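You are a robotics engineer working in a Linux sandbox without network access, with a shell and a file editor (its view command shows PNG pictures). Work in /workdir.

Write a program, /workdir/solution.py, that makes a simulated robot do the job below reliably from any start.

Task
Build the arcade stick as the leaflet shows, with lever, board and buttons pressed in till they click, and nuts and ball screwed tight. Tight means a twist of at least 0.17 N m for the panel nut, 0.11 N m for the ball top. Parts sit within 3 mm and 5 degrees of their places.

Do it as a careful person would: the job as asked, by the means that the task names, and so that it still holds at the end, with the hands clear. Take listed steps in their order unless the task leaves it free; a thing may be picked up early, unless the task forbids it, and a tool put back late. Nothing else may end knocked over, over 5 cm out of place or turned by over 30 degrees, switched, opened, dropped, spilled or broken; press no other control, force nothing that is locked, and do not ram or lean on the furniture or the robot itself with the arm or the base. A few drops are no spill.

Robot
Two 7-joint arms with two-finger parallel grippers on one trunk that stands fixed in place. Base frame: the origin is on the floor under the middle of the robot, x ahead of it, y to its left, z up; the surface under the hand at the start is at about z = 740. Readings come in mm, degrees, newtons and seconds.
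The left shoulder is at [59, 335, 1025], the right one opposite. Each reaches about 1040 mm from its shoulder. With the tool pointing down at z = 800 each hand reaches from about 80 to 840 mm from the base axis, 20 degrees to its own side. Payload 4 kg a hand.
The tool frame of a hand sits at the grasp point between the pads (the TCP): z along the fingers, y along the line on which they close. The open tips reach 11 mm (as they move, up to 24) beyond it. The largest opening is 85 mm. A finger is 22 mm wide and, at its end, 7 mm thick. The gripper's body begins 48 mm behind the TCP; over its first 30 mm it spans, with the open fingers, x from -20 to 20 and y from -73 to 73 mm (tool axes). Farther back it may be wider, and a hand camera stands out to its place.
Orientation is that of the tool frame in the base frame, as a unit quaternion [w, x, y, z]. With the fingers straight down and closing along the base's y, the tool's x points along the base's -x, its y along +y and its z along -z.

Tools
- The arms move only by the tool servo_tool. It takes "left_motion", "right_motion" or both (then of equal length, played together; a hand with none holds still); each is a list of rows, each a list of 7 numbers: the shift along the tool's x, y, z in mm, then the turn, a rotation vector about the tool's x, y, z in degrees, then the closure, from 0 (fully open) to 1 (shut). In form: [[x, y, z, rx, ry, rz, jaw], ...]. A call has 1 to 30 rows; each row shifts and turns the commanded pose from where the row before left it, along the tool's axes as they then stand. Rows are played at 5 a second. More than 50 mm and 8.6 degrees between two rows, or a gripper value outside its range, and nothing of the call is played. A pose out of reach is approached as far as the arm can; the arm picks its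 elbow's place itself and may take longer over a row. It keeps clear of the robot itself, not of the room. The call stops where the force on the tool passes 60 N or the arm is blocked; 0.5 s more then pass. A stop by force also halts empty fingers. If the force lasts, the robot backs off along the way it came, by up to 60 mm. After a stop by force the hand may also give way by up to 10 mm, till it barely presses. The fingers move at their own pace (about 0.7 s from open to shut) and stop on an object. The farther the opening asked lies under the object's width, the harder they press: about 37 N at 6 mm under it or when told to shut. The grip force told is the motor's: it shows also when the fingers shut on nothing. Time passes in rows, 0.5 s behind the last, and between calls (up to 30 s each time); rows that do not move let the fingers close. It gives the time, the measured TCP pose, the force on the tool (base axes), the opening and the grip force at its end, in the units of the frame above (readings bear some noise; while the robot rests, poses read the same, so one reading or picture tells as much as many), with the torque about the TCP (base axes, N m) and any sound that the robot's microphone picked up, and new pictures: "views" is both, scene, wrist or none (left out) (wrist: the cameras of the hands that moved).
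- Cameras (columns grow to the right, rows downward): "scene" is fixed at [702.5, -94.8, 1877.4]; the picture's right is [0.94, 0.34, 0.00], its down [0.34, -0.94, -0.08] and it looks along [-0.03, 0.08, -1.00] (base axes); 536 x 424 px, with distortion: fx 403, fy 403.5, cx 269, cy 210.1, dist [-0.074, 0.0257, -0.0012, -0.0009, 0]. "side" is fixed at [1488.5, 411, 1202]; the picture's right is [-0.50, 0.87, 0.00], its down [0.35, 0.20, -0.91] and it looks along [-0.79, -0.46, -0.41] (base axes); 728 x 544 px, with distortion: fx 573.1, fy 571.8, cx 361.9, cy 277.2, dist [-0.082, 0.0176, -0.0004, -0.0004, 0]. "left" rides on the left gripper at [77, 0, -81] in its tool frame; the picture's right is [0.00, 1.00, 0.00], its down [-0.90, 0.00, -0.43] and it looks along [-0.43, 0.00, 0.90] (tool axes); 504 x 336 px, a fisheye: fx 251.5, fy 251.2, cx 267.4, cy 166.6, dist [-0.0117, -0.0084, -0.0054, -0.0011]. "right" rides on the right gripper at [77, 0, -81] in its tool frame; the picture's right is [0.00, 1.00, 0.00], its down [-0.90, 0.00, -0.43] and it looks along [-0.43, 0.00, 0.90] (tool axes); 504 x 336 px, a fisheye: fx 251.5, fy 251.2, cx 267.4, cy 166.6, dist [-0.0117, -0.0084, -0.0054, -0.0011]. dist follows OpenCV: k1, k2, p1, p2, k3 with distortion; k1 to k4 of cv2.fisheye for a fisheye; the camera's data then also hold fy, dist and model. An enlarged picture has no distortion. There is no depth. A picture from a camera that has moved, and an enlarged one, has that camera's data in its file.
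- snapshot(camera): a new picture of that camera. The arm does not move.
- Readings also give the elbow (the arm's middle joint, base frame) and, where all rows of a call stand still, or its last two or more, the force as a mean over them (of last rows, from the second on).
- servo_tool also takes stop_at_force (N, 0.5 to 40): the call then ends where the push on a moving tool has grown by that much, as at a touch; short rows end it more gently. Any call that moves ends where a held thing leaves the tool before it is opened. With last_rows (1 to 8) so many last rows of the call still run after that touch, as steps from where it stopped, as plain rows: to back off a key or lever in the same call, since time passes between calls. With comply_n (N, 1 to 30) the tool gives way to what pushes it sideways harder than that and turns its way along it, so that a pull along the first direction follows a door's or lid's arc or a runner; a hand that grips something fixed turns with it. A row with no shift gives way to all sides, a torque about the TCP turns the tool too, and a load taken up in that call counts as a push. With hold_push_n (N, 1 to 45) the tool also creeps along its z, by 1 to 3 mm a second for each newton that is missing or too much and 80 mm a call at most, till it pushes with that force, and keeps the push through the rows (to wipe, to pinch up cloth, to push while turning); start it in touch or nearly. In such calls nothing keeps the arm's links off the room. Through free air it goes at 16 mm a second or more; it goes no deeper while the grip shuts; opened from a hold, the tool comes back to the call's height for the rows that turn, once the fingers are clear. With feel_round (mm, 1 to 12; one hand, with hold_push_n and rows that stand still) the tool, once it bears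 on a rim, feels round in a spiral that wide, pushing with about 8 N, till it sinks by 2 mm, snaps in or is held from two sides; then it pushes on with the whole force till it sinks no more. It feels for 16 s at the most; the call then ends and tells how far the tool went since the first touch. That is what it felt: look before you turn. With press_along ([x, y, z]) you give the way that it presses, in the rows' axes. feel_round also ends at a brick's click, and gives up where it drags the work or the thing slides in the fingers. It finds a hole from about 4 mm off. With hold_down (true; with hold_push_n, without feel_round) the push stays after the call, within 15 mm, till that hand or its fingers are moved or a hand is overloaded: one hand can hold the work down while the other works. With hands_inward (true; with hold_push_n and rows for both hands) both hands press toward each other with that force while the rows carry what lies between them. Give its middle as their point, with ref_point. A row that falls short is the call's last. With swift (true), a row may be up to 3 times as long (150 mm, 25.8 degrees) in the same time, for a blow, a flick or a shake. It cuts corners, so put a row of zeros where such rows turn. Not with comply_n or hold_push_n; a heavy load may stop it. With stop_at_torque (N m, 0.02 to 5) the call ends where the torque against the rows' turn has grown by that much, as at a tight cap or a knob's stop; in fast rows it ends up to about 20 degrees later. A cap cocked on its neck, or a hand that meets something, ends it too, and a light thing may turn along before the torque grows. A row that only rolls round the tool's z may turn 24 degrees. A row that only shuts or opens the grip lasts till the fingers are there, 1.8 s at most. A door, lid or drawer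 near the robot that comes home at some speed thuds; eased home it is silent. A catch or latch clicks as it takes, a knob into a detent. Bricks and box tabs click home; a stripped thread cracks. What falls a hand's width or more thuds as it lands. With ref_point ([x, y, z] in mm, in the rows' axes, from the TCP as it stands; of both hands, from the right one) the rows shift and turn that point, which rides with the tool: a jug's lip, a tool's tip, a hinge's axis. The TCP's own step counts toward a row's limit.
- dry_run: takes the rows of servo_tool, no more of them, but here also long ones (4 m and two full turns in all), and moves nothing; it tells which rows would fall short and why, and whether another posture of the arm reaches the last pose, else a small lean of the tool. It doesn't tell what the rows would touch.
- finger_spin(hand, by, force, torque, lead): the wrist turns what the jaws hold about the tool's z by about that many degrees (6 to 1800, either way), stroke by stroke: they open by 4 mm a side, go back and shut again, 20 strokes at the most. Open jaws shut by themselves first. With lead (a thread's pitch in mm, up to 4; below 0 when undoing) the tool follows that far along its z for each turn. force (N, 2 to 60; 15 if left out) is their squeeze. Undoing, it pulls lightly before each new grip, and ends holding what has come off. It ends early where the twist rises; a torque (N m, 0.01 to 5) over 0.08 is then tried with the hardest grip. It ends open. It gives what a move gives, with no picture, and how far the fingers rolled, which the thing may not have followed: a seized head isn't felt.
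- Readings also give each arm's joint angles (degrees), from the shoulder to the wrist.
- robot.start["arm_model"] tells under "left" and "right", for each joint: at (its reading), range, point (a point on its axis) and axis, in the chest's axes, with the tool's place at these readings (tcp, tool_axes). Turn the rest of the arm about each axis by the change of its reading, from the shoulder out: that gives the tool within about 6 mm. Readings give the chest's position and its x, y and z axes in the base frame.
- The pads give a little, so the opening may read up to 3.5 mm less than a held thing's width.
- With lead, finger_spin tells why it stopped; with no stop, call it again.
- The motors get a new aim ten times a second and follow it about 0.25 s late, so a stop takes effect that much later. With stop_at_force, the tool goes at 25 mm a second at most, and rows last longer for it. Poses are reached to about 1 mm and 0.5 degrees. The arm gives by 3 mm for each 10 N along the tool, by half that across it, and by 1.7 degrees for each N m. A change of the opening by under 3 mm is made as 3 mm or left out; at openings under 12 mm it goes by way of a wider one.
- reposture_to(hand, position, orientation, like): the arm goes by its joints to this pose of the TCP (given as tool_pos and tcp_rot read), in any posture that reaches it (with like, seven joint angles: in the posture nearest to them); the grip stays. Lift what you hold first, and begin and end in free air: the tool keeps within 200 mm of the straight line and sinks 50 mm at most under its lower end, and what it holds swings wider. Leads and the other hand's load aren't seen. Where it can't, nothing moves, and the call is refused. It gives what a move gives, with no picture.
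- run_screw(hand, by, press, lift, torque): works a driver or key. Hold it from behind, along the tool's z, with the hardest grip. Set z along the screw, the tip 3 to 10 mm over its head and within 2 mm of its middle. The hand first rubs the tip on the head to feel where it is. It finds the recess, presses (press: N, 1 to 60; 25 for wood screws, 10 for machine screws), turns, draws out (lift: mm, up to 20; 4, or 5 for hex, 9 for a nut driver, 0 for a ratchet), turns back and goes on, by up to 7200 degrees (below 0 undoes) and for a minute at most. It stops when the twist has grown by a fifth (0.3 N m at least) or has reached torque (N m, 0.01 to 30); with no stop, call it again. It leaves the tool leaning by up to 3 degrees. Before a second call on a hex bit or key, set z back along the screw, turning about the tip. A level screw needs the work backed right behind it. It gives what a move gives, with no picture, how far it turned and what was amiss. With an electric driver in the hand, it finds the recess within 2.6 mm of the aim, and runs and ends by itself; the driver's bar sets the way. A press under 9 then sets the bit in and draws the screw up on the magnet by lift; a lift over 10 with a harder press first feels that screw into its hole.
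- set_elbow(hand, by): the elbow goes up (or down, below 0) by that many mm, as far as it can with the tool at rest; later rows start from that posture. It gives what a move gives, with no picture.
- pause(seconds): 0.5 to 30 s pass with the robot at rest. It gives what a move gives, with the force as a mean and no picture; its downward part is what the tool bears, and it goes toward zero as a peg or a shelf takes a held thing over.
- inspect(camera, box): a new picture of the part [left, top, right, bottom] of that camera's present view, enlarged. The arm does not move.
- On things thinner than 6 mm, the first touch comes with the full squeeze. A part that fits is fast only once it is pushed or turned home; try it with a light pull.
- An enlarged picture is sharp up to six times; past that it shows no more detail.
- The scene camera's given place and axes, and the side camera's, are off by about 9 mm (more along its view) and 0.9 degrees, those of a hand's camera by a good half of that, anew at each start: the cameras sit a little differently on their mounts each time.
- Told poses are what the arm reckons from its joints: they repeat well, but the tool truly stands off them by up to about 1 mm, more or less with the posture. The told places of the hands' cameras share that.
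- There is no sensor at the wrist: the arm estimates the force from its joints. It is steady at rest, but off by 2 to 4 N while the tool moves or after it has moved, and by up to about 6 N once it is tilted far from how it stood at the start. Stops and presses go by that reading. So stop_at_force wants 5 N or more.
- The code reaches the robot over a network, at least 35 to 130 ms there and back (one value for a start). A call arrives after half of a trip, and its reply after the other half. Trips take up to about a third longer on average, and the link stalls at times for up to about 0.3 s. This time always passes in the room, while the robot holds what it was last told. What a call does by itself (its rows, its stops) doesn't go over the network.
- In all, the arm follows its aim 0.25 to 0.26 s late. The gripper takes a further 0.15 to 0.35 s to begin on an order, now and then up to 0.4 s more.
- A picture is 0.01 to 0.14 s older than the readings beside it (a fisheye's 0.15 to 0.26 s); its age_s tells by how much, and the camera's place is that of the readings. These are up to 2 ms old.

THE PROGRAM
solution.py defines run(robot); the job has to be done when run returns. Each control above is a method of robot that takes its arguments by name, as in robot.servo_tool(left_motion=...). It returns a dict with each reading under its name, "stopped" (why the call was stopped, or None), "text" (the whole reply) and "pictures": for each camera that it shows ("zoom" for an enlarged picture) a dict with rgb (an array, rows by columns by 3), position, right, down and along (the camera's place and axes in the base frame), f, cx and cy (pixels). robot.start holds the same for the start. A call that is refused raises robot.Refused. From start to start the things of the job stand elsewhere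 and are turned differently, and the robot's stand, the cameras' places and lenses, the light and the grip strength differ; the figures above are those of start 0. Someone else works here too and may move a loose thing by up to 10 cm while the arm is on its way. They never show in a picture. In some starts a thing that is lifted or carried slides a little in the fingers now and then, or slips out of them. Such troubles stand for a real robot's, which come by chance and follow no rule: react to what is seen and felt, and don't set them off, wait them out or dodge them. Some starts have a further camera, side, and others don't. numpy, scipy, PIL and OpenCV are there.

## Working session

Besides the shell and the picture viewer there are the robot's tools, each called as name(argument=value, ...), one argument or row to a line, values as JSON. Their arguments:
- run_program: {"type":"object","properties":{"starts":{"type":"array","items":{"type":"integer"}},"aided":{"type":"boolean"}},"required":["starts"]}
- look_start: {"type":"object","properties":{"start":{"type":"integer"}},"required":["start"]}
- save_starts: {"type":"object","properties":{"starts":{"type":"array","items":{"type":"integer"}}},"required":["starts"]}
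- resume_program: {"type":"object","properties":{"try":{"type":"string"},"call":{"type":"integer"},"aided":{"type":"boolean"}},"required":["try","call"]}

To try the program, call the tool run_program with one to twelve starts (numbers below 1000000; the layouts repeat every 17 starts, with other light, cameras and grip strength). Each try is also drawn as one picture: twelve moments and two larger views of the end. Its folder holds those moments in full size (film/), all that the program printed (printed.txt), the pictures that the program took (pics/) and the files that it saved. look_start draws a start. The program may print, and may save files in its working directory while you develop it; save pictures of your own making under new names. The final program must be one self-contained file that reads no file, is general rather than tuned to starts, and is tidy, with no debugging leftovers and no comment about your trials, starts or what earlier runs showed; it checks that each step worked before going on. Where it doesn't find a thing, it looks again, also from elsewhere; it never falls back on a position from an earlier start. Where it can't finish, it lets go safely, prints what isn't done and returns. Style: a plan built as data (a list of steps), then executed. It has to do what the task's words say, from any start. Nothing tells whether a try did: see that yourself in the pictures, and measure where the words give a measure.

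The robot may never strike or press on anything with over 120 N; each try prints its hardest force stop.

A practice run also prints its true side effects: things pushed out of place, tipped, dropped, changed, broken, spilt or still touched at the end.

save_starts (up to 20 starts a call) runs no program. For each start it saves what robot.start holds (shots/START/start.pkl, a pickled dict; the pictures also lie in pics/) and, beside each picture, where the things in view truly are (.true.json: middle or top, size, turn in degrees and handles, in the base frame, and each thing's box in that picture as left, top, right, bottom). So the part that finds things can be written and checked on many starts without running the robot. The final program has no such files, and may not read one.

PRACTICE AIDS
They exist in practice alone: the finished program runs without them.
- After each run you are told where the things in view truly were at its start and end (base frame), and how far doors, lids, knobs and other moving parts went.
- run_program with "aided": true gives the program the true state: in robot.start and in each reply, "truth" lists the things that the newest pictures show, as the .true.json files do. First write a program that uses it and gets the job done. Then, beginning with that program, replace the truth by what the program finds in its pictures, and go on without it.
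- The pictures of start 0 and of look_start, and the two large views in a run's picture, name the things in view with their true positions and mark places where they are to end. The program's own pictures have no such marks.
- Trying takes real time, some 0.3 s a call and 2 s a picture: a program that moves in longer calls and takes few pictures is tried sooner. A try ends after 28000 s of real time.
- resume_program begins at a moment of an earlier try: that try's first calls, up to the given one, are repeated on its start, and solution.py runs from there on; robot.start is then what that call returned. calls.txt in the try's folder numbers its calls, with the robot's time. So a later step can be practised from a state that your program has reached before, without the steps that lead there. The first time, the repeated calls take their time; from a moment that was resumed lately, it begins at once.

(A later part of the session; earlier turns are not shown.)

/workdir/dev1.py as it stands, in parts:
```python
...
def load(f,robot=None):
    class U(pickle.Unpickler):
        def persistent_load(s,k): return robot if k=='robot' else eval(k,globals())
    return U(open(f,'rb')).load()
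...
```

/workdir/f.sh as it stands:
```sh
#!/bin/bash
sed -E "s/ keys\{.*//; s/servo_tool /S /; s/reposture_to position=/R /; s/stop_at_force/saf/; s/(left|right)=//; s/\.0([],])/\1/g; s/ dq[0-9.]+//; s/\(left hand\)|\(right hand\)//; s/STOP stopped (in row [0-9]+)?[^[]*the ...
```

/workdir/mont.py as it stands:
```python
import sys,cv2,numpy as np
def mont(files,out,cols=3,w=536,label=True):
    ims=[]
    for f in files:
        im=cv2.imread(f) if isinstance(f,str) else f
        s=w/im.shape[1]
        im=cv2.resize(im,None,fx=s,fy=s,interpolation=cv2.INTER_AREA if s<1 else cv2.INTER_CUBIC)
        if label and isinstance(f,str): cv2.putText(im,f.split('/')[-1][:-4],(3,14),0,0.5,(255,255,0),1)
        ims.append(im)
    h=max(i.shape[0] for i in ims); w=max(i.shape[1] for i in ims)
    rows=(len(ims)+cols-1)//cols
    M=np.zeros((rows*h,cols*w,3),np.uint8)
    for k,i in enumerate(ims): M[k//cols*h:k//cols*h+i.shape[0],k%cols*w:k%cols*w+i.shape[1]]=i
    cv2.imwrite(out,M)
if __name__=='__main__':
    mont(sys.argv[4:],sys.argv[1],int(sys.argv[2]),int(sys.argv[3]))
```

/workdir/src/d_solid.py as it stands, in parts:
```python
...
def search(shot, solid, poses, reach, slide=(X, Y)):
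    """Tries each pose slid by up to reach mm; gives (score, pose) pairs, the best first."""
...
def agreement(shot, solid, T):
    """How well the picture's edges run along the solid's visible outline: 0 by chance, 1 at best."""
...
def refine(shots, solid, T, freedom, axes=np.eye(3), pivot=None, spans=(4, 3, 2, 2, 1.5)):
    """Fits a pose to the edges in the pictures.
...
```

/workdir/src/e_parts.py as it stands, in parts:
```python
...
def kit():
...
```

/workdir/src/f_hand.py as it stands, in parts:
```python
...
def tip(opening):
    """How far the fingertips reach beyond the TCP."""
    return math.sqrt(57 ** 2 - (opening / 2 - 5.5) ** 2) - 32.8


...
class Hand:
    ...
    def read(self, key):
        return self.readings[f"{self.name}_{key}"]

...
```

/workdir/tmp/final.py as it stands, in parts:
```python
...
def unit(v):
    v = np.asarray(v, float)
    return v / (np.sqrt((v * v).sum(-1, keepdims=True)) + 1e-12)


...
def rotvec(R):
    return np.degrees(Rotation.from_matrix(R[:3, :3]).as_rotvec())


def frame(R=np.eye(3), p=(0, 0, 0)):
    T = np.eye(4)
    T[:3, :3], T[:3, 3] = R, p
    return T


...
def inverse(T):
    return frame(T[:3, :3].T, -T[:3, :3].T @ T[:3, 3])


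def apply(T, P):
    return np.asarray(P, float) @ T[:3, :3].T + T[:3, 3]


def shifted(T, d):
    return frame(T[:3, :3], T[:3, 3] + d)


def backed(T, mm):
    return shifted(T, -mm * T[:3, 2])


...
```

```bash
cd /workdir && cat > tmp/pops.py <<'E'
import re,glob,sys
for d in sorted(glob.glob(sys.argv[1])):
    L=open(d+'/log.txt').read().splitlines()
    try: i0=next(i for i,l in enumerate(L) if l.startswith('## built ball'))
    except StopIteration: continue
    print('==',d);row=''
    for i,l in enumerate(L[i0:],i0):
        if l.startswith('## centre'): c=l.split()[2]
        if l.startswith('## settle'): s=l.split()[2]
        if l.startswith('## built ball'): print(' --',l[3:])
        if 'finger_spin' in l:
            p=L[i-1];g=re.search(r'w([\d.]+) g([\d.]+)',p);F=re.search(r'F\[(.*?)\]',p)[1]
            print('  c',c,'s',s,'before',g[0],F,'|',re.sub(r" keys.*| M\[.*?\]|finger_spin.*?->|'stopped.*|fingers rolled|strokes",'',l)[:150])
        elif 'heard: pop' in l: print('  OTHER',re.sub(r' keys.*| M\[.*?\]','',l)[:200],'| prev:',L[i-1][:80])
E
python3 tmp/pops.py runs/054_start115;  python3 tmp/pops.py runs/054_start114
```

```text
== runs/054_start115
 -- built ball 0.96 [-1.47 0.64 3.4 ] [] v126
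  c 0.79 s 0.04 before w33.9 g0.1 0.6,-0.5,0.4 | 1160 t2712.9  l [641.4,232.8,860.2] F[0.6,-0.2,-0.9] w33.9 g42.2 STOP it has come off its thread and is still held ['heard: pop', ': 28.0', ': 1', 
 -- built ball 0.93 [-0.78 0.58 4.18] [] v136
  c 0.01 s 0.01 before w34.4 g0.1 0.4,0.6,0.0 | 1357 t3033.6  l [641.8,232.5,860.1] F[0.6,1.1,0.1] w49.9 g0.1  [': 55.0', ': 1']
  c -0.21 s -0.07 before w34.4 g0.5 -0.8,-0.7,0.7 | 1369 t3052.1  l [641.5,232.0,859.5] F[0.0,-1.4,0.3] w50.4 g0.1  [': 55.0', ': 1']
  c -0.27 s -0.02 before w34.7 g1.0 -0.4,-2.1,1.9 | 1381 t3068.2  l [641.3,231.7,859.9] F[0.4,1.2,1.6] w34.7 g34.9 STOP it has come off its thread and is still held ['heard: pop', ': 38.0', ': 1', 
 -- built ball 0.95 [-1.04 0.7  3.72] [] v148
  c -0.59 s -0.06 before w34.4 g1.3 0.1,-0.5,1.6 | 1579 t3396.7  l [641.6,232.2,859.0] F[-0.1,-1.6,1.6] w50.4 g0.0  [': 55.0', ': 1']
  c 0.52 s -0.29 before w34.4 g0.1 1.9,0.0,1.3 | 1598 t3421.6  l [641.7,232.1,859.2] F[0.5,-0.4,3.3] w33.6 g41.7 STOP it has come off its thread and is still held ['heard: pop', ': 37.0', ': 1', 
 -- built ball 0.96 [-1.26 0.83 3.52] [] v159
  c 0.25 s 0.10 before w34.4 g0.1 -0.6,-1.3,-0.1 | 1805 t3761.1  l [641.6,232.0,859.5] F[0.9,0.7,1.8] w50.4 g0.0  [': 55.0', ': 1']
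  c -0.32 s 0.13 before w33.9 g0.7 -1.6,0.2,0.5 | 1816 t3778.4  l [641.6,232.2,858.7] F[-1.2,0.7,-0.1] w49.9 g0.2  ['heard: pop', ': 55.0', ': 1']
 -- built ball 0.95 [-1.08 0.81 3.59] [] v170
  c -0.16 s -0.09 before w34.4 g0.0 0.4,2.3,3.8 | 2014 t4104.8  l [641.5,231.6,859.1] F[-0.2,-1.2,1.0] w49.3 g0.1  [': 55.0', ': 1']
  c -0.41 s -0.14 before w33.9 g0.2 2.0,0.3,3.4 | 2030 t4128.0  l [642.0,232.1,858.8] F[-0.1,-0.4,0.3] w49.9 g0.0  [': 55.0', ': 1']
  c 0.37 s 0.06 before w34.7 g0.9 0.0,-0.3,2.0 | 2042 t4146.1  l [642.3,231.7,860.1] F[-1.1,-0.5,-0.7] w51.2 g0.0  [': 55.0', ': 1']
  c 0.19 s 0.06 before w34.4 g0.7 -0.2,0.2,0.3 | 2054 t4164.3  l [642.2,231.6,858.5] F[-1.8,-0.3,0.8] w50.4 g0.1  [': 55.0', ': 1']
  c -0.40 s -0.06 before w34.4 g1.2 -0.6,-0.5,1.3 | 2067 t4181.1  l [641.7,232.1,859.5] F[-1.4,-0.9,0.3] w34.4 g37.1 STOP it has come off its thread and is still held ['heard: pop', ': 38.0', ': 1', 
 -- built ball 0.96 [-1.24 0.75 3.63] [] v184
  c -0.02 s -0.02 before w33.9 g0.0 0.7,-1.2,0.9 | 2263 t4508.2  l [641.9,232.1,859.3] F[-1.6,0.1,2.4] w49.3 g0.0  [': 55.0', ': 1']
  c 0.04 s 0.04 before w33.9 g0.1 0.9,-1.8,0.2 | 2272 t4522.8  l [642.0,231.9,859.7] F[1.2,-1.6,-0.5] w50.4 g0.1  [': 55.0', ': 1']
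  c -0.27 s -0.02 before w34.7 g1.0 0.3,-1.1,0.7 | 2283 t4540.2  l [641.7,232.4,860.2] F[0.1,-1.6,1.8] w51.2 g0.0  [': 55.0', ': 1']
  c -0.02 s -0.02 before w34.4 g1.0 -0.8,-1.9,2.4 | 2292 t4552.2  l [641.9,232.1,859.7] F[0.2,-1.7,0.4] w34.4 g36.0 STOP it has come off its thread and is still held ['heard: pop', ': 19.0', ': 1', 
 -- built ball 0.95 [-1.15 0.66 3.56] [] v197
  c -0.04 s -0.04 before w34.4 g0.1 1.4,-2.0,1.4 | 2488 t4874.0  l [641.7,232.3,859.2] F[0.5,-0.2,1.0] w50.4 g0.0  [': 55.0', ': 1']
  c -0.12 s -0.12 before w34.4 g0.1 1.4,-0.2,-0.4 | 2497 t4888.5  l [641.8,232.0,859.7] F[1.0,-1.2,1.2] w49.3 g0.0  [': 55.0', ': 1']
  c 0.22 s 0.09 before w34.7 g0.9 0.4,-2.0,-0.5 | 2512 t4910.4  l [641.8,232.4,858.8] F[1.6,-2.8,1.0] w50.9 g0.1  [': 55.0', ': 1']
  c 0.19 s -0.14 before w33.9 g0.4 2.3,0.0,-0.4 | 2529 t4934.7  l [641.5,232.1,859.2] F[2.0,-1.8,1.5] w49.9 g0.0  ['heard: pop', ': 55.0', ': 1']
 -- built ball 0.94 [-0.71 0.64 4.19] [] v210
  c 0.04 s 0.04 before w34.4 g0.1 0.1,0.3,1.4 | 2725 t5257.9  l [641.8,231.9,858.9] F[1.3,-3.0,-1.1] w49.9 g0.2  [': 55.0', ': 1']
  c 0.04 s 0.04 before w34.4 g0.5 -0.3,-1.3,0.8 | 2734 t5272.5  l [641.7,232.1,859.1] F[0.2,-2.0,1.1] w50.4 g0.0  [': 55.0', ': 1']
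  c 0.02 s 0.02 before w34.7 g2.7 -1.0,-1.9,3.1 | 2743 t5285.8  l [642.0,231.8,859.2] F[0.2,-1.4,2.1] w34.7 g36.6 STOP it has come off its thread and is still held ['heard: pop', ': 55.0', ': 1', 
== runs/054_start114
 -- built ball 0.95 [ 0.09 -0.86 3.44] [] v106
  c -0.44 s 0.09 before w34.5 g0.4 0.3,-1.5,0.7 | 1006 t2223.6  r [678.2,-176.8,860.1] F[0.6,0.2,-2.5] w50.4 g0.0  [': 55.0', ': 1']
  c -0.37 s -0.09 before w34.5 g0.0 -0.4,0.0,-0.3 | 1023 t2247.4  r [678.5,-176.8,859.3] F[-0.9,-0.1,-0.5] w50.4 g0.1  [': 55.0', ': 1']
  c -0.18 s 0.14 before w34.5 g0.4 1.4,-1.8,-1.3 | 1033 t2263.0  r [677.7,-176.5,859.3] F[1.6,0.1,0.9] w50.4 g0.2  [': 55.0', ': 1']
  c -0.15 s -0.15 before w34.5 g0.5 0.0,-0.4,-0.6 | 1042 t2277.2  r [678.1,-176.7,859.0] F[0.3,-0.3,0.3] w50.4 g0.0  [': 55.0', ': 1']
  c -0.00 s -0.00 before w34.5 g1.3 -0.6,0.1,0.0 | 1051 t2298.0  r [677.8,-176.7,859.5] F[0.8,-0.6,0.5] w49.9 g0.1 STOP the twist at the wrist rose to the torque asked for [': 29.0', ': 2', 
 -- built ball 0.95 [-0.14 -0.99 -0.91] [] v112
```

```bash
cd /workdir && python3 - <<'E'
import re,glob
for d in sorted(glob.glob('runs/0[2-5]*_*')):
    try: L=open(d+'/log.txt').read().splitlines()
    except: continue
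    L=[l for l in L if not l.startswith('##')]
    out=[]
    for i,l in enumerate(L):
        m=re.search(r"heard: ([^']*)'",l)
        if m and 'pop' in m[1]:
            nxt=[(j-i,re.search(r"heard: ([^']*)'",L[j])[1]) for j in range(i+1,min(len(L),i+400)) if 'heard: ' in L[j]][:1]
            kind='spin' if 'finger_spin' in l else 'feel' if 'feel_round' in l else re.search(r'=(\d+r\[.*?\]j[\d.]+)',l)[1].replace('0.0,','0,').replace('-0,','0,')
            w=re.search(r' w([\d.]+) g([\d.]+)',l)[0]
            s=f"{l.split()[0]}:{kind}{w} '{m[1]}'"
            if nxt and nxt[0][0]<4 and 'snap' not in m[1]:
                k=L[i+nxt[0][0]];s+=f" ->{nxt[0]} "+(re.search(r'=(\d+r\[.*?\]j[\d.]+)',k) or [0,'spin'])[1].replace('0.0,','0,').replace('-0,','0,')
            out.append(s)
    if out and not d.endswith('115'): print(d[5:],*out[:7],sep='\n    ')
E
```

```text
024_start3
    862:5r[-0.1,0,12.0,0,0,0.0]j1.00 w34.3 g38.4 'pop'
025_start3
    811:5r[0,0,1.0,0,0,0.0]j1.00 w34.3 g38.9 'pop'
027_start3
    799:5r[0,0,0.5,0,0,-0.0]j1.00 w34.3 g38.3 'pop'
028_start3
    796:spin w34.0 g39.3 'pop'
029_start3
    840:3r[0,0,0,0,0,30.0]j1.00 w34.3 g39.1 'pop'
030_start3
    793:spin w34.0 g39.3 'pop' ->(1, 'snap') 4r[0,0,0,0,0,0.0]j0.60
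    797:spin w34.0 g32.3 'pop' ->(1, 'snap') 4r[0,0,0,0,0,0.0]j0.60
    815:1r[0,0.8,0,0,0,0.0]j0.46 w46.2 g0.3 'pop'
031_start3
    801:spin w34.0 g38.6 'pop' ->(1, 'snap') 4r[0,0,0,0,0,0.0]j0.60
032_start3
    803:spin w33.7 g38.7 'pop' ->(1, 'snap') 4r[0,0,0,0,0,0.0]j0.60
    814:spin w33.7 g38.7 'pop' ->(1, 'snap') 4r[0,0,0,0,0,0.0]j0.60
    832:1r[0,1.0,0,0,0,0.0]j0.46 w46.2 g0.3 'pop'
033_start3
    878:spin w34.3 g38.9 'pop' ->(1, 'snap') 4r[0,0,0,0,0,0.0]j0.60
    911:spin w34.7 g38.8 'pop'
034_start3
    796:16r[0,0,0,0,0,320.0]j0.66 w28.6 g0.1 'pop'
036_start3
    796:14r[0,0,0.9,0,0,320.0]j0.61 w33.7 g0.2 'pop'
037_start3
    832:14r[0,0,0.9,0,0,320.0]j0.61 w34.7 g15.1 'pop'
038_start3
    828:1r[0,1.0,0,0,0,0.0]j0.46 w46.2 g0.4 'pop'
039_start3
    821:spin w34.7 g32.2 'pop' ->(1, 'snap') 1r[0,0,0,0,0,0.0]j0.46
    832:1r[0,1.5,0,0,0,-0.0]j0.46 w46.2 g1.9 'pop'
040_start3
    873:23r[0,0,0,0,0,45.0]j0.64 w34.7 g17.9 'pop' ->(2, 'snap') 1r[0,0,0,0,0,0.0]j0.54
    880:23r[0,0,0,0,0,45.0]j0.64 w33.7 g16.5 'pop' ->(2, 'snap') 1r[0,0,0,0,0,0.0]j0.54
    1004:1r[0,1.5,0,0,0,0.0]j0.46 w45.9 g0.8 'pop'
045_start45
    887:14r[0,0,0,0,0,320.0]j0.60 w34.7 g1.1 'pop'
049_start45
    1117:4r[0,0,0,0,0,-80.0]j0.65 w34.4 g16.9 'pop' ->(2, 'snap') 1r[0,0,0,0,0,0.0]j0.53
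    1623:4r[0,0,0,0,0,80.0]j0.60 w34.7 g11.6 'pop'
050_start102
    873:feel w18.8 g44.0 'pop'
050_start103
    843:feel w18.9 g36.1 'pop'
    972:4r[0,0,0,0,0,80.0]j0.60 w34.8 g0.8 'pop' ->(2, 'snap') 4r[0,0,0,0,0,80.0]j0.60
    987:4r[0,0,0,0,0,80.0]j0.60 w34.8 g2.7 'pop' ->(2, 'snap') 4r[0,0,0,0,0,80.0]j0.60
    1002:4r[0,0,0,0,0,80.0]j0.60 w34.8 g1.4 'pop' ->(2, 'snap') 4r[0,0,0,0,0,80.0]j0.60
    1017:4r[0,0,0,0,0,80.0]j0.60 w34.8 g2.1 'pop'
    1247:4r[0,0,0,0,0,80.0]j0.60 w34.3 g0.6 'pop'
    1538:4r[0,0,0,0,0,80.0]j0.60 w34.3 g0.1 'pop'
051_start103
    957:spin w34.8 g30.3 'pop' ->(1, 'snap') 1r[0,0,0,0,0,0.0]j0.42
052_start103
    1170:2r[0,0,0,0,0,-25.0]j0.65 w34.8 g19.1 'pop' ->(1, 'snap') 1r[0,0,0,0,0,0.0]j0.42
053_start104
    884:spin w33.9 g35.9 'pop' ->(1, 'snap') 1r[0,0,0,0,0,0.0]j0.42
053_start105
    808:feel w13.2 g35.7 'pop'
053_start107
    716:feel w12.7 g43.7 'pop'
    758:feel w19.5 g43.7 'pop'
054_start108
    785:feel w19.5 g45.6 'pop'
054_start110
    828:feel w12.8 g35.7 'pop' ->(1, 'snap') 10r[-0.3,0,26.0,0,0,0.0]j1.00
054_start111
    591:1r[0,0,0,0,0,0.0]j0.44 w48.8 g0.1 'pop'
054_start113
    744:feel w13.1 g42.9 'pop'
    785:feel w18.4 g43.0 'pop'
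054_start114
    836:feel w18.4 g35.4 'pop'
    906:feel w18.9 g35.7 'pop'
```

```bash
cd /workdir && grep -E '^## (survey|locate ball|load ball|stage ball|TROUBLE|took (ball|red)|locate red)' runs/054_start110/log.txt | cut -c1-230 | sed -n '3,28p'; grep '^## tap' runs/054_start110/log.txt | head -42 | cut -c1-90 | awk 'NR%4==1'; sed -n '/^58[5-9] /,/^60[0-9] /p' runs/054_start111/log.txt | ./f.sh 170 | head -30
```

```text
## stage ball left 35 [ 0. 0. -1.] [ 0. 0. -1.] [415.01 -75.01 757.3 ]
## locate ball 0.87 [0.42 0.  0. ] 0.00 v001
## took ball 34.80 35
## load ball 0.86 1.42 [ 0.29 -0.04 -0.1 ] [-0.  0.11 0. ] v002
## TROUBLE fit the lever the lever is not where it was 
## survey []  case>146@[628, 267, 773]u lever>432@[557, 61, 784]u ball>339@[415, -75, 757]u
## TROUBLE fit the board the board has slipped out of the fingers 
## survey [] 
## TROUBLE fit the nut the nut has slipped out of the fingers 
## survey []  ball>82@[336, -52, 757]u red button>81@[414, -76, 757]u
## locate red button 0.92 [-0.15 0.12 0. ] 0.00 v035
## took red button 33.60 34
## locate red button 0.57 [ 3.18 -3.53 0. ] 0.00 v039
## took red button 0.00 34
## TROUBLE fit the red button the fingers missed the red button 
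## survey [] 
## locate red button 0.55 [3.61 4.05 0. ] 0.00 v040
## took red button 0.00 34
## TROUBLE fit the red button the fingers missed the red button 
## survey []  ball>125@[436, -129, 757]u red button>85@[337, -51, 757]u
## locate red button 0.92 [0.84 0.38 0. ] 0.00 v041
## took red button 33.60 34
## locate ball 0.98 [-0.26 2.56 0. ] 0.00 v091
## took ball 34.40 35
## load ball 0.90 -0.42 [-0.89 0.07 0. ] [-0.01 0.11 0. ] v094
## TROUBLE fit the ball the ball does not go onto the shaft 
## tap [0. 0. 0.] [-0.01 0.09 3.5 ] [0.5 0.7 2.5]
## tap [0.75 0.  0. ] [0.79 0.29 3.4 ] [2.2 1.3 1.5]
## tap [0.5 0.87 0. ] [0.89 1.19 3.5 ] [0.8 0. 3.4]
## tap [-0.8  0.96 0. ] [-0.81 0.89 3.4 ] [ 1.2 -0.3 2.7]
## tap [1.41 0.51 0. ] [1.29 0.09 3.3 ] [1.5 0.9 2.5]
## tap [-1.5 0.  0. ] [-1.61 -0.51 3.1 ] [ 3.6 -0.7 2.6]
## tap [-0.75 -1.3  0. ] [-0.61 -0.61 3.2 ] [ 1.8 -0.3 3.4]
## tap [ 1.3 -0.75 0. ] [ 1.29 -0.91 3.2 ] [ 2.2 -0.6 2.1]
## tap [1.88 0.68 0. ] [1.79 0.79 3.3 ] [0.8 0.5 2.2]
## tap [-0.68 1.88 0. ] [-1.31 1.89 3. ] [2.8 1.1 2.1]
## tap [0. 0. 0.] [ 0.51 -0.04 3. ] [1.4 1.4 2.4]
585 t1452.2 S 1r[0,0,0,0,0,0]j1.00 cpu0.8 -> l [503.9,162.8,886.3] F[0.5,-0.9,0.4] M[0.25,0.08,0] w33.3 g49.1  
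586 tNone inspect camera=left box=[203, 148, 326, 272] pic90
## load green button 0.82 0.47 [0.03 0.16 0. ] [ 0.05 -0.08 -0. ] v062
587 t1453.4 S 2r[21.9,-0.1,16,-0.1,0.1,-0]j1.00 -> l [526.4,165.4,870] F[-0.6,0.8,0.5] M[0.2,-0.21,-0.04] w33.3 g49.1  
588 t1454.6 S 3r[-0,0,24,-0,0,0]j1.00 -> l [526.1,164.9,846.2] F[0,0.3,1.1] M[0.25,0,0.04] w33.3 g49.3  
589 t1456.2 S 8r[-0,0,20.8,0,0,0]j1.00 saf=7 -> l [525.5,165,838.3] F[0.3,-1.1,1.8] M[0.41,0.04,0.05] w33.3 g49.2 STOPF in row 6
## down 24.90 [-0.35 -0.03]
590 t1473.0 S 10r[0,0,0,0,0,0]j1.00 hold_push_n=9 feel_round=4 press_along=[0, 0, 1] -> l [524.4,164.6,818] F[0.4,1,1.6] M[-0.02,0.13,0.22] w33.3 g48.8 STOP stopped in ro
## felt 4.60 [-1.45 -0.43]
591 t1474.2 S 1r[0,0,0,0,0,0]j0.44 -> l [522.3,162.1,817.5] F[-2.5,-3,1.1] M[0.18,0.11,0.2] w48.8 g0.1  ['heard: pop']
592 t1475.2 S 2r[1.3,-0.1,-17.5,0,0,0]j0.44 -> l [525.8,164.3,835.6] F[1,0.6,-0.6] M[0.09,0.17,0.11] w48.8 g0.1  
593 t1477.0 S 1r[0,0,0,0,0,0]j1.00 -> l [525.8,164.2,835.5] F[1.2,0.4,-0.7] M[0.11,0.18,0.12] w0.0 g37.7  
594 t1478.1 S 3r[0,0,0,0,0,0]j1.00 -> l [525.8,164.2,835.5] F[0.9,0.5,-0.6] M[0.09,0.15,0.1] w0.0 g37.9  
595 t1480.0 S 6r[-0,0,12.6,0,0,0]j1.00 saf=7 -> l [526.4,164.7,828.1] F[0.8,0.9,0.7] M[0,0.2,0.15] w0.0 g39.1 STOPF in row 6
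## touch [ 0.74 -0.13 3.17]
596 t1481.8 S 6r[-0.4,-0.2,5,0,0,0]j1.00 -> l [526.4,164.6,827.9] F[-1.7,1.9,9.4] M[0.03,0.28,0.14] w0.0 g39.0  
597 t1483.5 S 6r[-1,-0.6,5,0,0,0]j1.00 -> l [526.4,164.7,827.8] F[-2.4,2.2,17.9] M[0.01,0.34,0.16] w0.0 g38.7  
598 t1485.3 S 6r[-1.1,-0.6,5,0,0,0]j1.00 -> l [526.2,164.7,827.7] F[-2.8,2.1,26] M[0.04,0.37,0.14] w0.0 g38.8  
599 t1487.1 S 6r[-1.1,-0.6,5,0,0,0]j1.00 -> l [525.9,164.9,826.4] F[-2.9,2.8,33.4] M[0.08,0.53,0.12] w0.0 g38.9  ['heard: snap']
## pressed [-3.8 2.3 34. ] [0.24 0.07 1.47] ['pop', 'snap']
600 t1488.9 S 6r[2.9,1.7,-26.8,0,0,0]j1.00 -> l [526.1,164.9,834.6] F[-0.3,0.9,0.4] M[-0.02,0.05,0.03] w0.0 g38.0  
```

```bash
cd /workdir && grep -E '^## (survey|locate ball|TROUBLE|took (ball|red)|locate red)' runs/054_start113/log.txt | cut -c1-200 | tail -n +3; python3 mont.py tmp/m.png 4 400 runs/054_start110/v039.jpg runs/054_start110/v040.jpg runs/054_start110/v091.jpg runs/054_start110/v094.jpg runs/054_start111/v017.jpg runs/054_start116/v016.jpg runs/054_start115/v014.jpg runs/053_start104/v055.jpg
```

```text
## locate red button 0.91 [-0.11 -1.  0. ] 0.00 v032
## took red button 33.10 34
## locate red button 0.91 [-2.64 0.04 0. ] 0.00 v036
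## took red button 0.00 34
## TROUBLE fit the red button the fingers missed the red button 
## survey []  case>177@[647, 264, 773]u red button>84@[420, -88, 757]u yellow button>80@[475, -15, 757]u
## locate red button 0.91 [-1.22 -1.07 0. ] 0.00 v037
## took red button 33.10 34
## locate ball 0.98 [ 0.4 -1.45 0. ] 0.00 v091
## took ball 33.70 35
```

View /workdir/tmp/m.png

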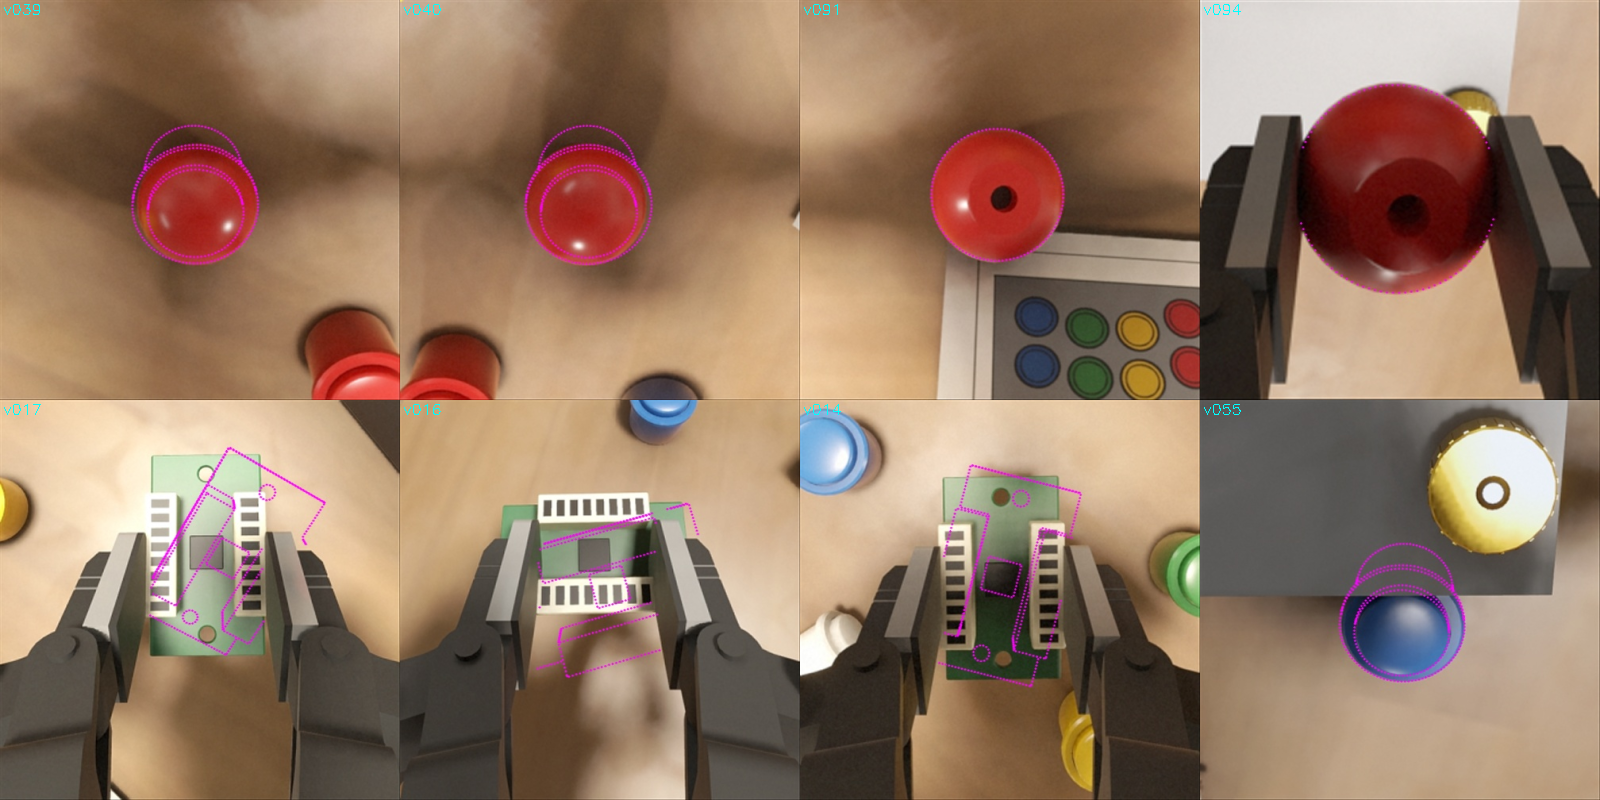

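```bash
cd /workdir && cat > tmp/bias.py <<'E'
exec(open('/workdir/dev1.py').read())
R={}
for d in sorted(glob.glob(sys.argv[1])):
    L=[l[3:] for l in open(d+'/log.txt').read().splitlines() if l.startswith('## ')]
    for i,l in enumerate(L):
        m=re.match(r'load (\D+) (\S+) (\S+) \[(.*?)\] \[(.*?)\] (v\d+)',l)
        if not m or not L[i+1].startswith(('down','tap')): continue
        j=i+1
        while L[j+1].startswith(('down','felt','tap')): j+=1
        if L[j+1].startswith('TROUBLE'): continue
        off=np.array(re.findall(r'\[(.*?)\]',L[j])[1 if L[j].startswith('tap') else 0].split(),float)[:2]
        shot,_=load(f'{d}/{m[6]}.pkl');H=shot.blockers[0][1]
        R.setdefault(m[1].split()[-1],[]).append([j-i>1,float(m[3]),float(m[4].split()[0]),float(m[4].split()[1]),float(m[5].split()[1]),off@H[:2,0],off@H[:2,1]])
for k,v in R.items():
    v=np.array(v);s=v[v[:,0]>0]
    print(k,len(v),'searched',len(s),'mean[sunk,dx,dy,roty,offx,offy]',v[:,1:].mean(0),'searched mean',s[:,1:].mean(0),'sd',s[:,5:].std(0))
    if k in('cover','sleeve'): print(v[np.argsort(v[:,0])].round(1).tolist())
E
python3 tmp/bias.py 'runs/05[034]_*'
```

```text
Traceback (most recent call last):
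  File "/workdir/tmp/bias.py", line 7, in <module>
    if not m or not L[i+1].startswith(('down','tap')): continue
                    ~^^^^^
IndexError: list index out of range
```

```bash
cd /workdir && sed -i "s/if l.startswith('## ')\]$/if l.startswith('## ')]+['end']/" tmp/bias.py && python3 tmp/bias.py 'runs/05[034]_*'
```

```text
lever 17 searched 10 mean[sunk,dx,dy,roty,offx,offy] [-0.37 -0.43 -0.13 -0.1  -0.94  0.56] searched mean [ 0.1  -0.43 -0.07 -0.17 -1.15  1.09] sd [0.85 3.07]
board 16 searched 10 mean[sunk,dx,dy,roty,offx,offy] [-1.57 -0.3  -0.1  -0.49 -1.61  0.54] searched mean [-1.94 -0.28 -0.08 -0.35 -2.17  0.91] sd [1.64 3.07]
panel 16 searched 7 mean[sunk,dx,dy,roty,offx,offy] [-1.55  1.96 -0.76 -1.03 -0.26  0.16] searched mean [-1.    1.91 -1.01 -1.47 -0.34  0.4 ] sd [1.46 1.43]
nut 30 searched 27 mean[sunk,dx,dy,roty,offx,offy] [-1.43 -0.93  0.01 -0.2  -3.32 -0.4 ] searched mean [-1.47 -0.97 -0.01 -0.28 -3.65 -0.44] sd [0.85 0.78]
button 147 searched 27 mean[sunk,dx,dy,roty,offx,offy] [-0.09 -0.18 -0.03  0.14 -0.73 -0.  ] searched mean [-0.33 -0.27 -0.05 -0.05 -1.91  0.14] sd [1.65 1.45]
sleeve 13 searched 13 mean[sunk,dx,dy,roty,offx,offy] [-0.85 -0.78 -0.12  0.13 -1.97 -0.49] searched mean [-0.85 -0.78 -0.12  0.13 -1.97 -0.49] sd [0.75 0.65]
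[[1.0, -1.0, -1.1, 0.1, -0.2, -0.8, -0.3], [1.0, -1.2, -0.9, -0.4, -0.3, -2.5, 0.1], [1.0, -0.9, -0.7, 0.1, 1.4, -1.3, 0.1], [1.0, -0.9, -0.9, -0.0, -0.0, -2.7, -0.9], [1.0, -1.7, -1.3, -0.2, -0.0, -2.4, -1.2], [1.0, -0.6, -0.6, -0.2, 0.2, -1.1, -0.4], [1.0, -0.5, -0.6, -0.1, -0.1, -3.4, -0.5], [1.0, -1.0, -0.9, -0.1, -0.0, -2.9, -1.7], [1.0, -0.4, -0.7, -0.1, 0.8, -1.7, 0.4], [1.0, -0.4, -0.6, -0.2, -0.4, -2.0, -0.3], [1.0, -0.9, -0.7, -0.4, -0.5, -1.6, -0.5], [1.0, -0.8, -0.6, 0.0, 0.5, -1.3, 0.5], [1.0, -0.8, -0.6, -0.3, 0.4, -2.2, -1.5]]
cover 13 searched 13 mean[sunk,dx,dy,roty,offx,offy] [-0.94 -0.6  -0.06 -1.   -1.9  -0.65] searched mean [-0.94 -0.6  -0.06 -1.   -1.9  -0.65] sd [1.1  1.44]
[[1.0, -1.3, -0.9, -0.3, -0.8, -1.6, -1.6], [1.0, -0.9, -0.8, -0.3, -1.0, -4.0, -0.8], [1.0, -0.9, -0.4, 0.1, -1.0, -2.8, -1.6], [1.0, -0.7, -0.8, -0.2, -0.8, -0.1, -0.8], [1.0, -1.2, -0.8, -0.2, -1.2, -0.8, 0.5], [1.0, -0.9, -0.1, -0.1, -1.1, -0.7, -1.3], [1.0, -1.3, -0.3, -0.2, -1.2, -2.6, -2.2], [1.0, -0.7, 0.2, -0.0, -1.7, -2.7, 0.7], [1.0, -1.3, -0.8, 0.1, -1.0, -0.7, -0.4], [1.0, -0.3, -0.7, -0.0, -0.6, -2.7, 0.8], [1.0, -1.2, -0.7, 0.3, -1.0, -1.7, 2.7], [1.0, -0.8, -0.7, -0.1, -0.8, -3.0, -1.5], [1.0, -0.9, -0.9, 0.1, -0.8, -1.4, -2.9]]
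ball 27 searched 5 mean[sunk,dx,dy,roty,offx,offy] [ 0.8  -0.03 -0.08 -0.    0.02 -0.09] searched mean [ 0.39 -0.49 -0.04 -0.01 -0.35 -0.25] sd [0.36 0.45]
```

```bash
cd /workdir && for s in 115 113; do awk '/## locate nut/{f=1} /## checkpoint s6/{exit} f' runs/054_start$s/log.txt | grep -v -E 'tNone|reposture' | ./f.sh 400 | sed -E 's/press_along=[^]]*\]//; s/hold_push_n=9 feel_round=4/FEEL/; s/; the commanded pose is now the measured one//; s/ t[0-9.]+ / /; s/ M\[[^]]*\]//; s/STOP stopped in row 10 ://' | cut -c1-230 | sed -n '1p;4,22p'; done; grep -h -E '^## (locate|load|seat) ' runs/054_start115/log.txt | grep -A3 'locate nut' | head -4
```

```text
## locate nut 0.78 [ 0.59 -2.3  0. ] 0.00 v024
295 S 7r[0,0,30,0,0,0]j0.53 saf=12 -> l [494.7,238.3,766.9] F[2.1,1.7,1.4] w40.0 g0.1  
296 S 1r[0,0,0,0,0,0]j1.00 -> l [494.7,238.3,767.1] F[2,1.7,1.8] w24.8 g42.2  
## took nut 24.80 25.60
297 S 6r[0,0,-70,0,0,0]j1.00 -> l [494.9,238.2,837.2] F[4.5,0.3,0.4] w24.8 g41.6  
301 S 1r[0,0,0,0,0,0]j1.00 -> l [712.2,199.5,887.2] F[1.7,-0.1,0.6] w24.8 g41.7  
302 S 1r[0,0,0,0,0,0]j1.00 -> l [712.2,199.5,887.2] F[1.7,-0.1,0.6] w24.8 g41.9  
## locate case 0.82 [1.29 0.83 2.92] 0.07 v025
304 S 1r[0,0,0,0,0,0]j1.00 cpu2.6 -> l [712.2,199.5,887.1] F[1.6,-0.1,0.6] w24.8 g41.6  
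## seat 0.74 [-0.97 -2.3  0. ] [606.29 153.44] -130.74 v026
306 S 1r[0,0,0,0,0,0]j1.00 -> l [712.2,199.5,887.1] F[1.6,-0.1,0.5] w24.8 g42.0  
## load nut 0.88 -2.15 [-1.34 0.06 0. ] [-0.12 0.59 0. ] v027
308 S 2r[15.2,1.4,24,0.1,-0.6,-0.1]j1.00 -> l [726.8,203.7,863] F[-0.2,-0.6,1.1] w24.8 g42.2  
309 S 3r[0.3,0.1,24,0,-0,0]j1.00 -> l [726.7,202.7,839.2] F[1.3,1,1.8] w24.8 g41.4  
310 S 6r[0.1,0,13.1,0,0,0]j1.00 saf=7 -> l [726.8,202.9,833.1] F[0.4,2.6,1.7] w24.8 g41.6 STOPF in row 6
## down 12.00 [ 0.37 -0.21]
311 S 10r[0,0,0,0,0,0]j1.00 FEEL  -> l [724,203.8,826.9] F[1.3,1,1.7] w24.8 g41.3  it sank and bears again, or is held from two sides ['the left tool went since the first touch: [-3.3, 1.1, -6.2]', 'stopped in row 10 (left hand): 
## felt 5.80 [-2.43 0.69]
312 finger_spin by=1080 lead=1.0 torque=0.4 -> l [724.7,203.7,824.3] F[1.1,2.5,2.3] w37.6 g0.1  ['fingers rolled: 920.0', 'strokes: 6']
## spun 920.00  []
## locate nut 0.87 [-0.39 -2.16 0. ] 0.00 v024
294 S 7r[0,0,30,0,0,0]j0.53 saf=12 -> l [547.3,88.7,767] F[-2.2,0.6,-0.1] w40.0 g0.0  
295 S 1r[0,0,0,0,0,0]j1.00 -> l [547.3,88.6,767.2] F[-2,0.5,0.3] w24.5 g42.8  
## took nut 24.50 25.60
296 S 6r[0,0,-70,0,0,0]j1.00 -> l [546.6,88.8,837.3] F[-0.9,1,-1.3] w24.5 g42.2  
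298 S 1r[0,0,0,0,0,0]j1.00 -> l [699.7,364.7,887.4] F[-1.2,-0.4,0.5] w24.5 g42.8  
299 S 1r[0,0,0,0,0,0]j1.00 -> l [699.7,364.7,887.3] F[-1.3,-0.3,0.5] w24.5 g42.9  
## locate case 0.82 [1.03 0.86 1.52] 0.17 v025
301 S 1r[0,0,0,0,0,0]j1.00 cpu2.6 -> l [699.7,364.7,887.3] F[-1.2,-0.3,0.5] w24.5 g42.9  
## seat 0.81 [-0.3 -1.2 0. ] [646.9 261.71] -93.05 v026
303 S 1r[0,0,0,0,0,0]j1.00 cpu0.5 -> l [699.7,364.7,887.3] F[-1.2,-0.3,0.5] w24.5 g42.9  
## load nut 0.84 -1.85 [-0.99 0.34 -0. ] [-0.01 0.08 0.01] v027
305 S 2r[15.1,0.8,24,0,-0.1,0.2]j1.00 -> l [711.2,374.7,862.7] F[-1,-0.1,1] w24.5 g42.7  
306 S 3r[-0,0.1,24,0,-0,0]j1.00 -> l [711.3,374.2,839] F[-2.2,0.9,0.3] w24.5 g42.4  
307 S 6r[-0,0,12.8,0,0,0]j1.00 saf=7 -> l [712,374.5,833.2] F[-2.2,0.7,0.8] w24.5 g43.3 STOPF in row 6
## down 12.00 [0.65 0.31]
308 S 10r[0,0,0,0,0,0]j1.00 FEEL  -> l [708.8,373.9,826.7] F[-1.6,0.9,0.1] w23.2 g42.9  it sank and bears again, or is held from two sides ['the left tool went since the first touch: [-3.5, -0.4, -6.5]', 'stopped in row 10 (left h
## felt 5.49 [-2.55 -0.29]
309 finger_spin by=1080 lead=1.0 torque=0.4 -> l [709.6,375.4,825.2] F[-0.4,1,0.3] w35.3 g0.0  ['fingers rolled: 940.0', 'strokes: 6']
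## spun 940.00  []
## locate nut 0.78 [ 0.59 -2.3  0. ] 0.00 v024
## locate case 0.82 [1.29 0.83 2.92] 0.07 v025
## seat 0.74 [-0.97 -2.3  0. ] [606.29 153.44] -130.74 v026
## load nut 0.88 -2.15 [-1.34 0.06 0. ] [-0.12 0.59 0. ] v027
```

```bash
cd /workdir && cat > tmp/fixes.py <<'E'
exec(open('/workdir/dev1.py').read())
V=[]
for f in sorted(glob.glob(sys.argv[1])):
    b=load(f)
    for h in b.hands:
        M=h.mount;V.append([*((M@h.fix)-M)[:3,3],*(M[:3,:3]@rotvec(h.fix))])
V=np.array(V);print(len(V),V.mean(0),V.std(0),V.std(0)/len(V)**.5)
E
python3 tmp/fixes.py 'runs/05[034]*/s1.pkl'; python3 - <<'E'
import re,glob,numpy as np
A,B,P=[],[],[]
for d in glob.glob('/workdir/runs/05[034]_*'):
    after=False
    for l in open(d+'/log.txt'):
        if l.startswith('## took panel'): after=True
        if l.startswith('## locate case'): (B if after else A).append(float(re.search(r'\[(.*?)\]',l)[1].split()[2]))
        if l.startswith('## locate panel'): P.append(float(re.search(r'\[(.*?)\]',l)[1].split()[2]))
for x in A,B,P: print(len(x),np.mean(x),np.std(x))
E
cat src/c_shot.py | sed -n 1,75p; python3 -c "
import json,glob
for t in json.load(open(glob.glob('/workdir/shots/0/pics/*scene.true.json')[0]))['things'][:9]: print(t)"
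```

```text
34 [-0.13 -0.17 -1.66 -0.16 -0.36  0.  ] [4.07 2.95 5.31 0.22 0.32 0.09] [0.7  0.51 0.91 0.04 0.05 0.01]
82 0.6614634146341464 0.6056242938050593
296 2.993412162162162 0.6736353916868998
16 3.44 0.5171435970791866


# ---------------------------------------------------------------- pictures

# Brightness and two colour differences; these weigh more, so that shadows count for less than things.
TONES = np.array([[12, 12, 12], [60, -60, 0], [30, 30, -60]], np.float32)


class Shot:
    """A picture with its lens and the camera's pose in the base frame."""

    def __init__(self, picture, fix=np.eye(4)):
        self.rgb = np.asarray(picture["rgb"], np.float32)
        u, _, vt = np.linalg.svd(np.column_stack([picture["right"], picture["down"], picture["along"]]))
        self.told = frame(u @ vt, picture["position"])
        self.pose = self.told @ fix
        self.f = np.array([picture["f"], picture.get("fy", picture["f"])], float)
        self.centre = np.array([picture["cx"], picture["cy"]], float)
        self.dist = picture.get("dist")
        self.fisheye = picture.get("model") == "fisheye"
        self.size = np.array(self.rgb.shape[1::-1])
        self.hidden = np.zeros(self.rgb.shape[:2], np.uint8)
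        self.smooth = cv2.GaussianBlur(self.rgb, (0, 0), 0.7)
        self.tone = cv2.transform(np.log(self.smooth + 30), TONES)
        self.fields, self.blockers = {}, []

    @property
    def eye(self):
        return self.pose[:3, 3]

    def bend(self, xy):
        if self.dist is None:
            return xy
        k, r2 = self.dist, (xy * xy).sum(-1, keepdims=True) + 1e-12
        if self.fisheye:
            t = np.arctan(np.sqrt(r2))
            s = np.minimum(t * t, 1.4)
            return xy * t * (1 + s * (k[0] + s * (k[1] + s * (k[2] + s * k[3])))) / np.sqrt(r2)
        r2 = np.minimum(r2, 1.5)
        p = np.array([k[3], k[2]])
        return xy * (1 + r2 * (k[0] + r2 * (k[1] + r2 * k[4])) + 2 * (xy @ p)[..., None]) + r2 * p

    def project(self, P):
        d = (np.asarray(P, float) - self.eye) @ self.pose[:3, :3]
        return self.bend(d[..., :2] / np.maximum(d[..., 2:], 1e-3)) * self.f + self.centre

    def rays(self, uv):
        seen = (np.asarray(uv, float) - self.centre) / self.f
        xy = seen + 1e-9
        for _ in range(40 if self.dist is not None else 0):
            xy = xy + seen - self.bend(xy)
        return unit(np.concatenate([xy, np.ones_like(xy[..., :1])], -1) @ self.pose[:3, :3].T)

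    def on_plane(self, uv, z):
        d = self.rays(uv)
        return self.eye + d * (z - self.eye[2]) / d[..., 2:]

    def shows(self, uv, margin=2):
        inside = ((uv >= margin) & (uv < self.size - 1 - margin)).all(-1)
        at = np.clip(uv, 0, self.size - 1).astype(int)
        return inside & (self.hidden[at[..., 1], at[..., 0]] == 0)

    def colours(self, uv, image=None):
        image = self.rgb if image is None else image
        grid = np.asarray(uv, np.float32)
        grid = grid if grid.ndim == 3 else grid.reshape(-1, 1, 2)
        out = cv2.remap(image, grid, None, cv2.INTER_LINEAR, borderMode=cv2.BORDER_REPLICATE)
        return out.reshape(np.shape(uv)[:-1] + image.shape[2:])

    def hide(self, mask):
        self.hidden = self.hidden | mask
        for key, field in self.fields.items():
            if key != "tints":
                field[1:-1, 1:-1][mask > 0] = 0

{'name': 'arcade stick case', 'centre': [716.0, 86.0, 773.0], 'size': [260.0, 170.0, 66.0], 'yaw': 82.0, 'tilt': 0, 'foot_top_z': [740.0, 806.0], 'box': [253, 131, 352, 243]}
{'name': 'top panel', 'centre': [988.0, 0.0, 754.0], 'size': [260.0, 170.0, 4.0], 'yaw': -180.0, 'tilt': 0, 'foot_top_z': [752.0, 756.0], 'box': [329, 205, 435, 294]}
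{'name': 'shaft sleeve', 'centre': [503.0, 50.0, 760.0], 'size': [14.0, 14.0, 41.0], 'yaw': -108.0, 'tilt': 0, 'foot_top_z': [740.0, 781.0], 'box': [223, 170, 230, 177]}
{'name': 'dust cover', 'centre': [311.0, -90.0, 746.0], 'size': [38.0, 38.0, 12.0], 'yaw': 42.0, 'tilt': 0, 'foot_top_z': [740.0, 751.0], 'box': [140, 190, 154, 203]}
{'name': 'lever unit', 'centre': [810.0, -151.0, 766.0], 'size': [52.0, 52.0, 88.0], 'yaw': 115.0, 'tilt': 90, 'foot_top_z': [740.0, 792.0], 'box': [293, 262, 314, 295]}
{'name': 'encoder board', 'centre': [1046.0, -307.0, 746.0], 'size': [60.0, 34.0, 13.0], 'yaw': 132.0, 'tilt': 0, 'foot_top_z': [740.0, 753.0], 'box': [355, 348, 374, 373]}
{'name': 'arcade button', 'centre': [361.0, -230.0, 757.0], 'size': [34.0, 34.0, 34.0], 'yaw': 89.0, 'tilt': 0, 'foot_top_z': [740.0, 774.0], 'box': [138, 243, 151, 255]}
{'name': 'arcade button', 'centre': [555.0, 111.0, 757.0], 'size': [34.0, 34.0, 34.0], 'yaw': 160.0, 'tilt': 0, 'foot_top_z': [740.0, 774.0], 'box': [245, 153, 257, 166]}
{'name': 'arcade button', 'centre': [362.0, -16.0, 757.0], 'size': [34.0, 34.0, 34.0], 'yaw': 12.0, 'tilt': 0, 'foot_top_z': [740.0, 774.0], 'box': [164, 172, 178, 184]}
```

```bash
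cd /workdir && cat > tmp/zfree.py <<'E'
exec(open('/workdir/dev1.py').read())
import multiprocessing as mp
def free(shot,solid,T):
    ray=unit(apply(T,solid.middle)-shot.eye)
    for _ in range(2):
        s,T=max([(agreement(shot,solid,U),U) for off in (0,-2,2) for U in [refine([shot],solid,shifted(T,ray*off),[8,8,8,0,0,0])]],key=lambda p:p[0])
    return s,T
def one(d):
    R=[];L=[l[3:] for l in open(d+'/log.txt').read().splitlines() if l.startswith('## ')]+['end'];last=None
    for i,l in enumerate(L):
        m=re.match(r'(load|locate) (\D+) (\S+) .* (v\d+)',l)
        if not m or m[2] in('case','panel') or float(m[3])<.7: continue
        shot,items=load(f'{d}/{m[4]}.pkl');solid,T=items[0];H=shot.blockers[0][1]
        if H[2,2]>-.99 or T[2,2]<.9: last=None;continue
        s,U=free(shot,solid,T);k=m[2] if 'button' not in m[2] or 'small' in m[2] else 'button'
        top=Z*solid.cloud[:,2].max()*(solid.sphere is None)
        if m[1]=='locate': last=(k,shot,T,U,H)
        elif last and last[0]==k:
            _,s0,T0,U0,H0=last;kind=[t.kind for t in kit() if t.name==m[2]][0];g=kind.grips[0]
            G=backed(frame(H0[:3,:3],apply(T0,g.point)),tip(g.width)-g.bite)
            e0,p0=apply(inverse(G),s0.eye),apply(inverse(G)@U0,top);e1,p1=apply(inverse(H),shot.eye),apply(inverse(H)@U,top)
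            nom=apply(inverse(G)@T0,top)
            a0,a1=(p0-e0)[0]/(p0-e0)[2],(p1-e1)[0]/(p1-e1)[2]
            z=(e1[0]-a1*e1[2]-e0[0]+a0*e0[2])/(a0-a1)
            R.append((k,[nom[2]-p0[2],nom[2]-p1[2],nom[2]-z]));last=None
    return R
if __name__=='__main__':
    R={}
    with mp.get_context('fork').Pool(2) as p:
        for r in p.map(one,sorted(glob.glob(sys.argv[1]))):
            for k,v in r: R.setdefault(k,[]).append(v)
    print('seems higher by: [size@hover, size@grip, triangulated]')
    for k,v in R.items(): print(k,len(v),np.median(v,0),np.std(v,0))
E
OMP_NUM_THREADS=1 OPENBLAS_NUM_THREADS=1 python3 tmp/zfree.py 'runs/05[34]_*'
```

```text
seems higher by: [size@hover, size@grip, triangulated]
lever 13 [0.67 0.91 0.97] [0.68 1.89 2.99]
board 13 [2.17 1.95 0.85] [0.6  1.19 2.65]
nut 26 [2.18 2.15 1.74] [1.63 0.84 1.83]
button 103 [-0.46 -0.12  0.22] [0.96 0.64 1.13]
sleeve 11 [-2.49  0.27  1.6 ] [1.7  0.57 1.24]
dust cover 17 [1.51 1.02 1.42] [0.48 0.43 1.55]
ball 26 [-0.09 -1.07 -0.18] [1.22 0.66 1.58]
small button 7 [ 0.33 -0.01  0.64] [0.47 0.73 1.17]
```

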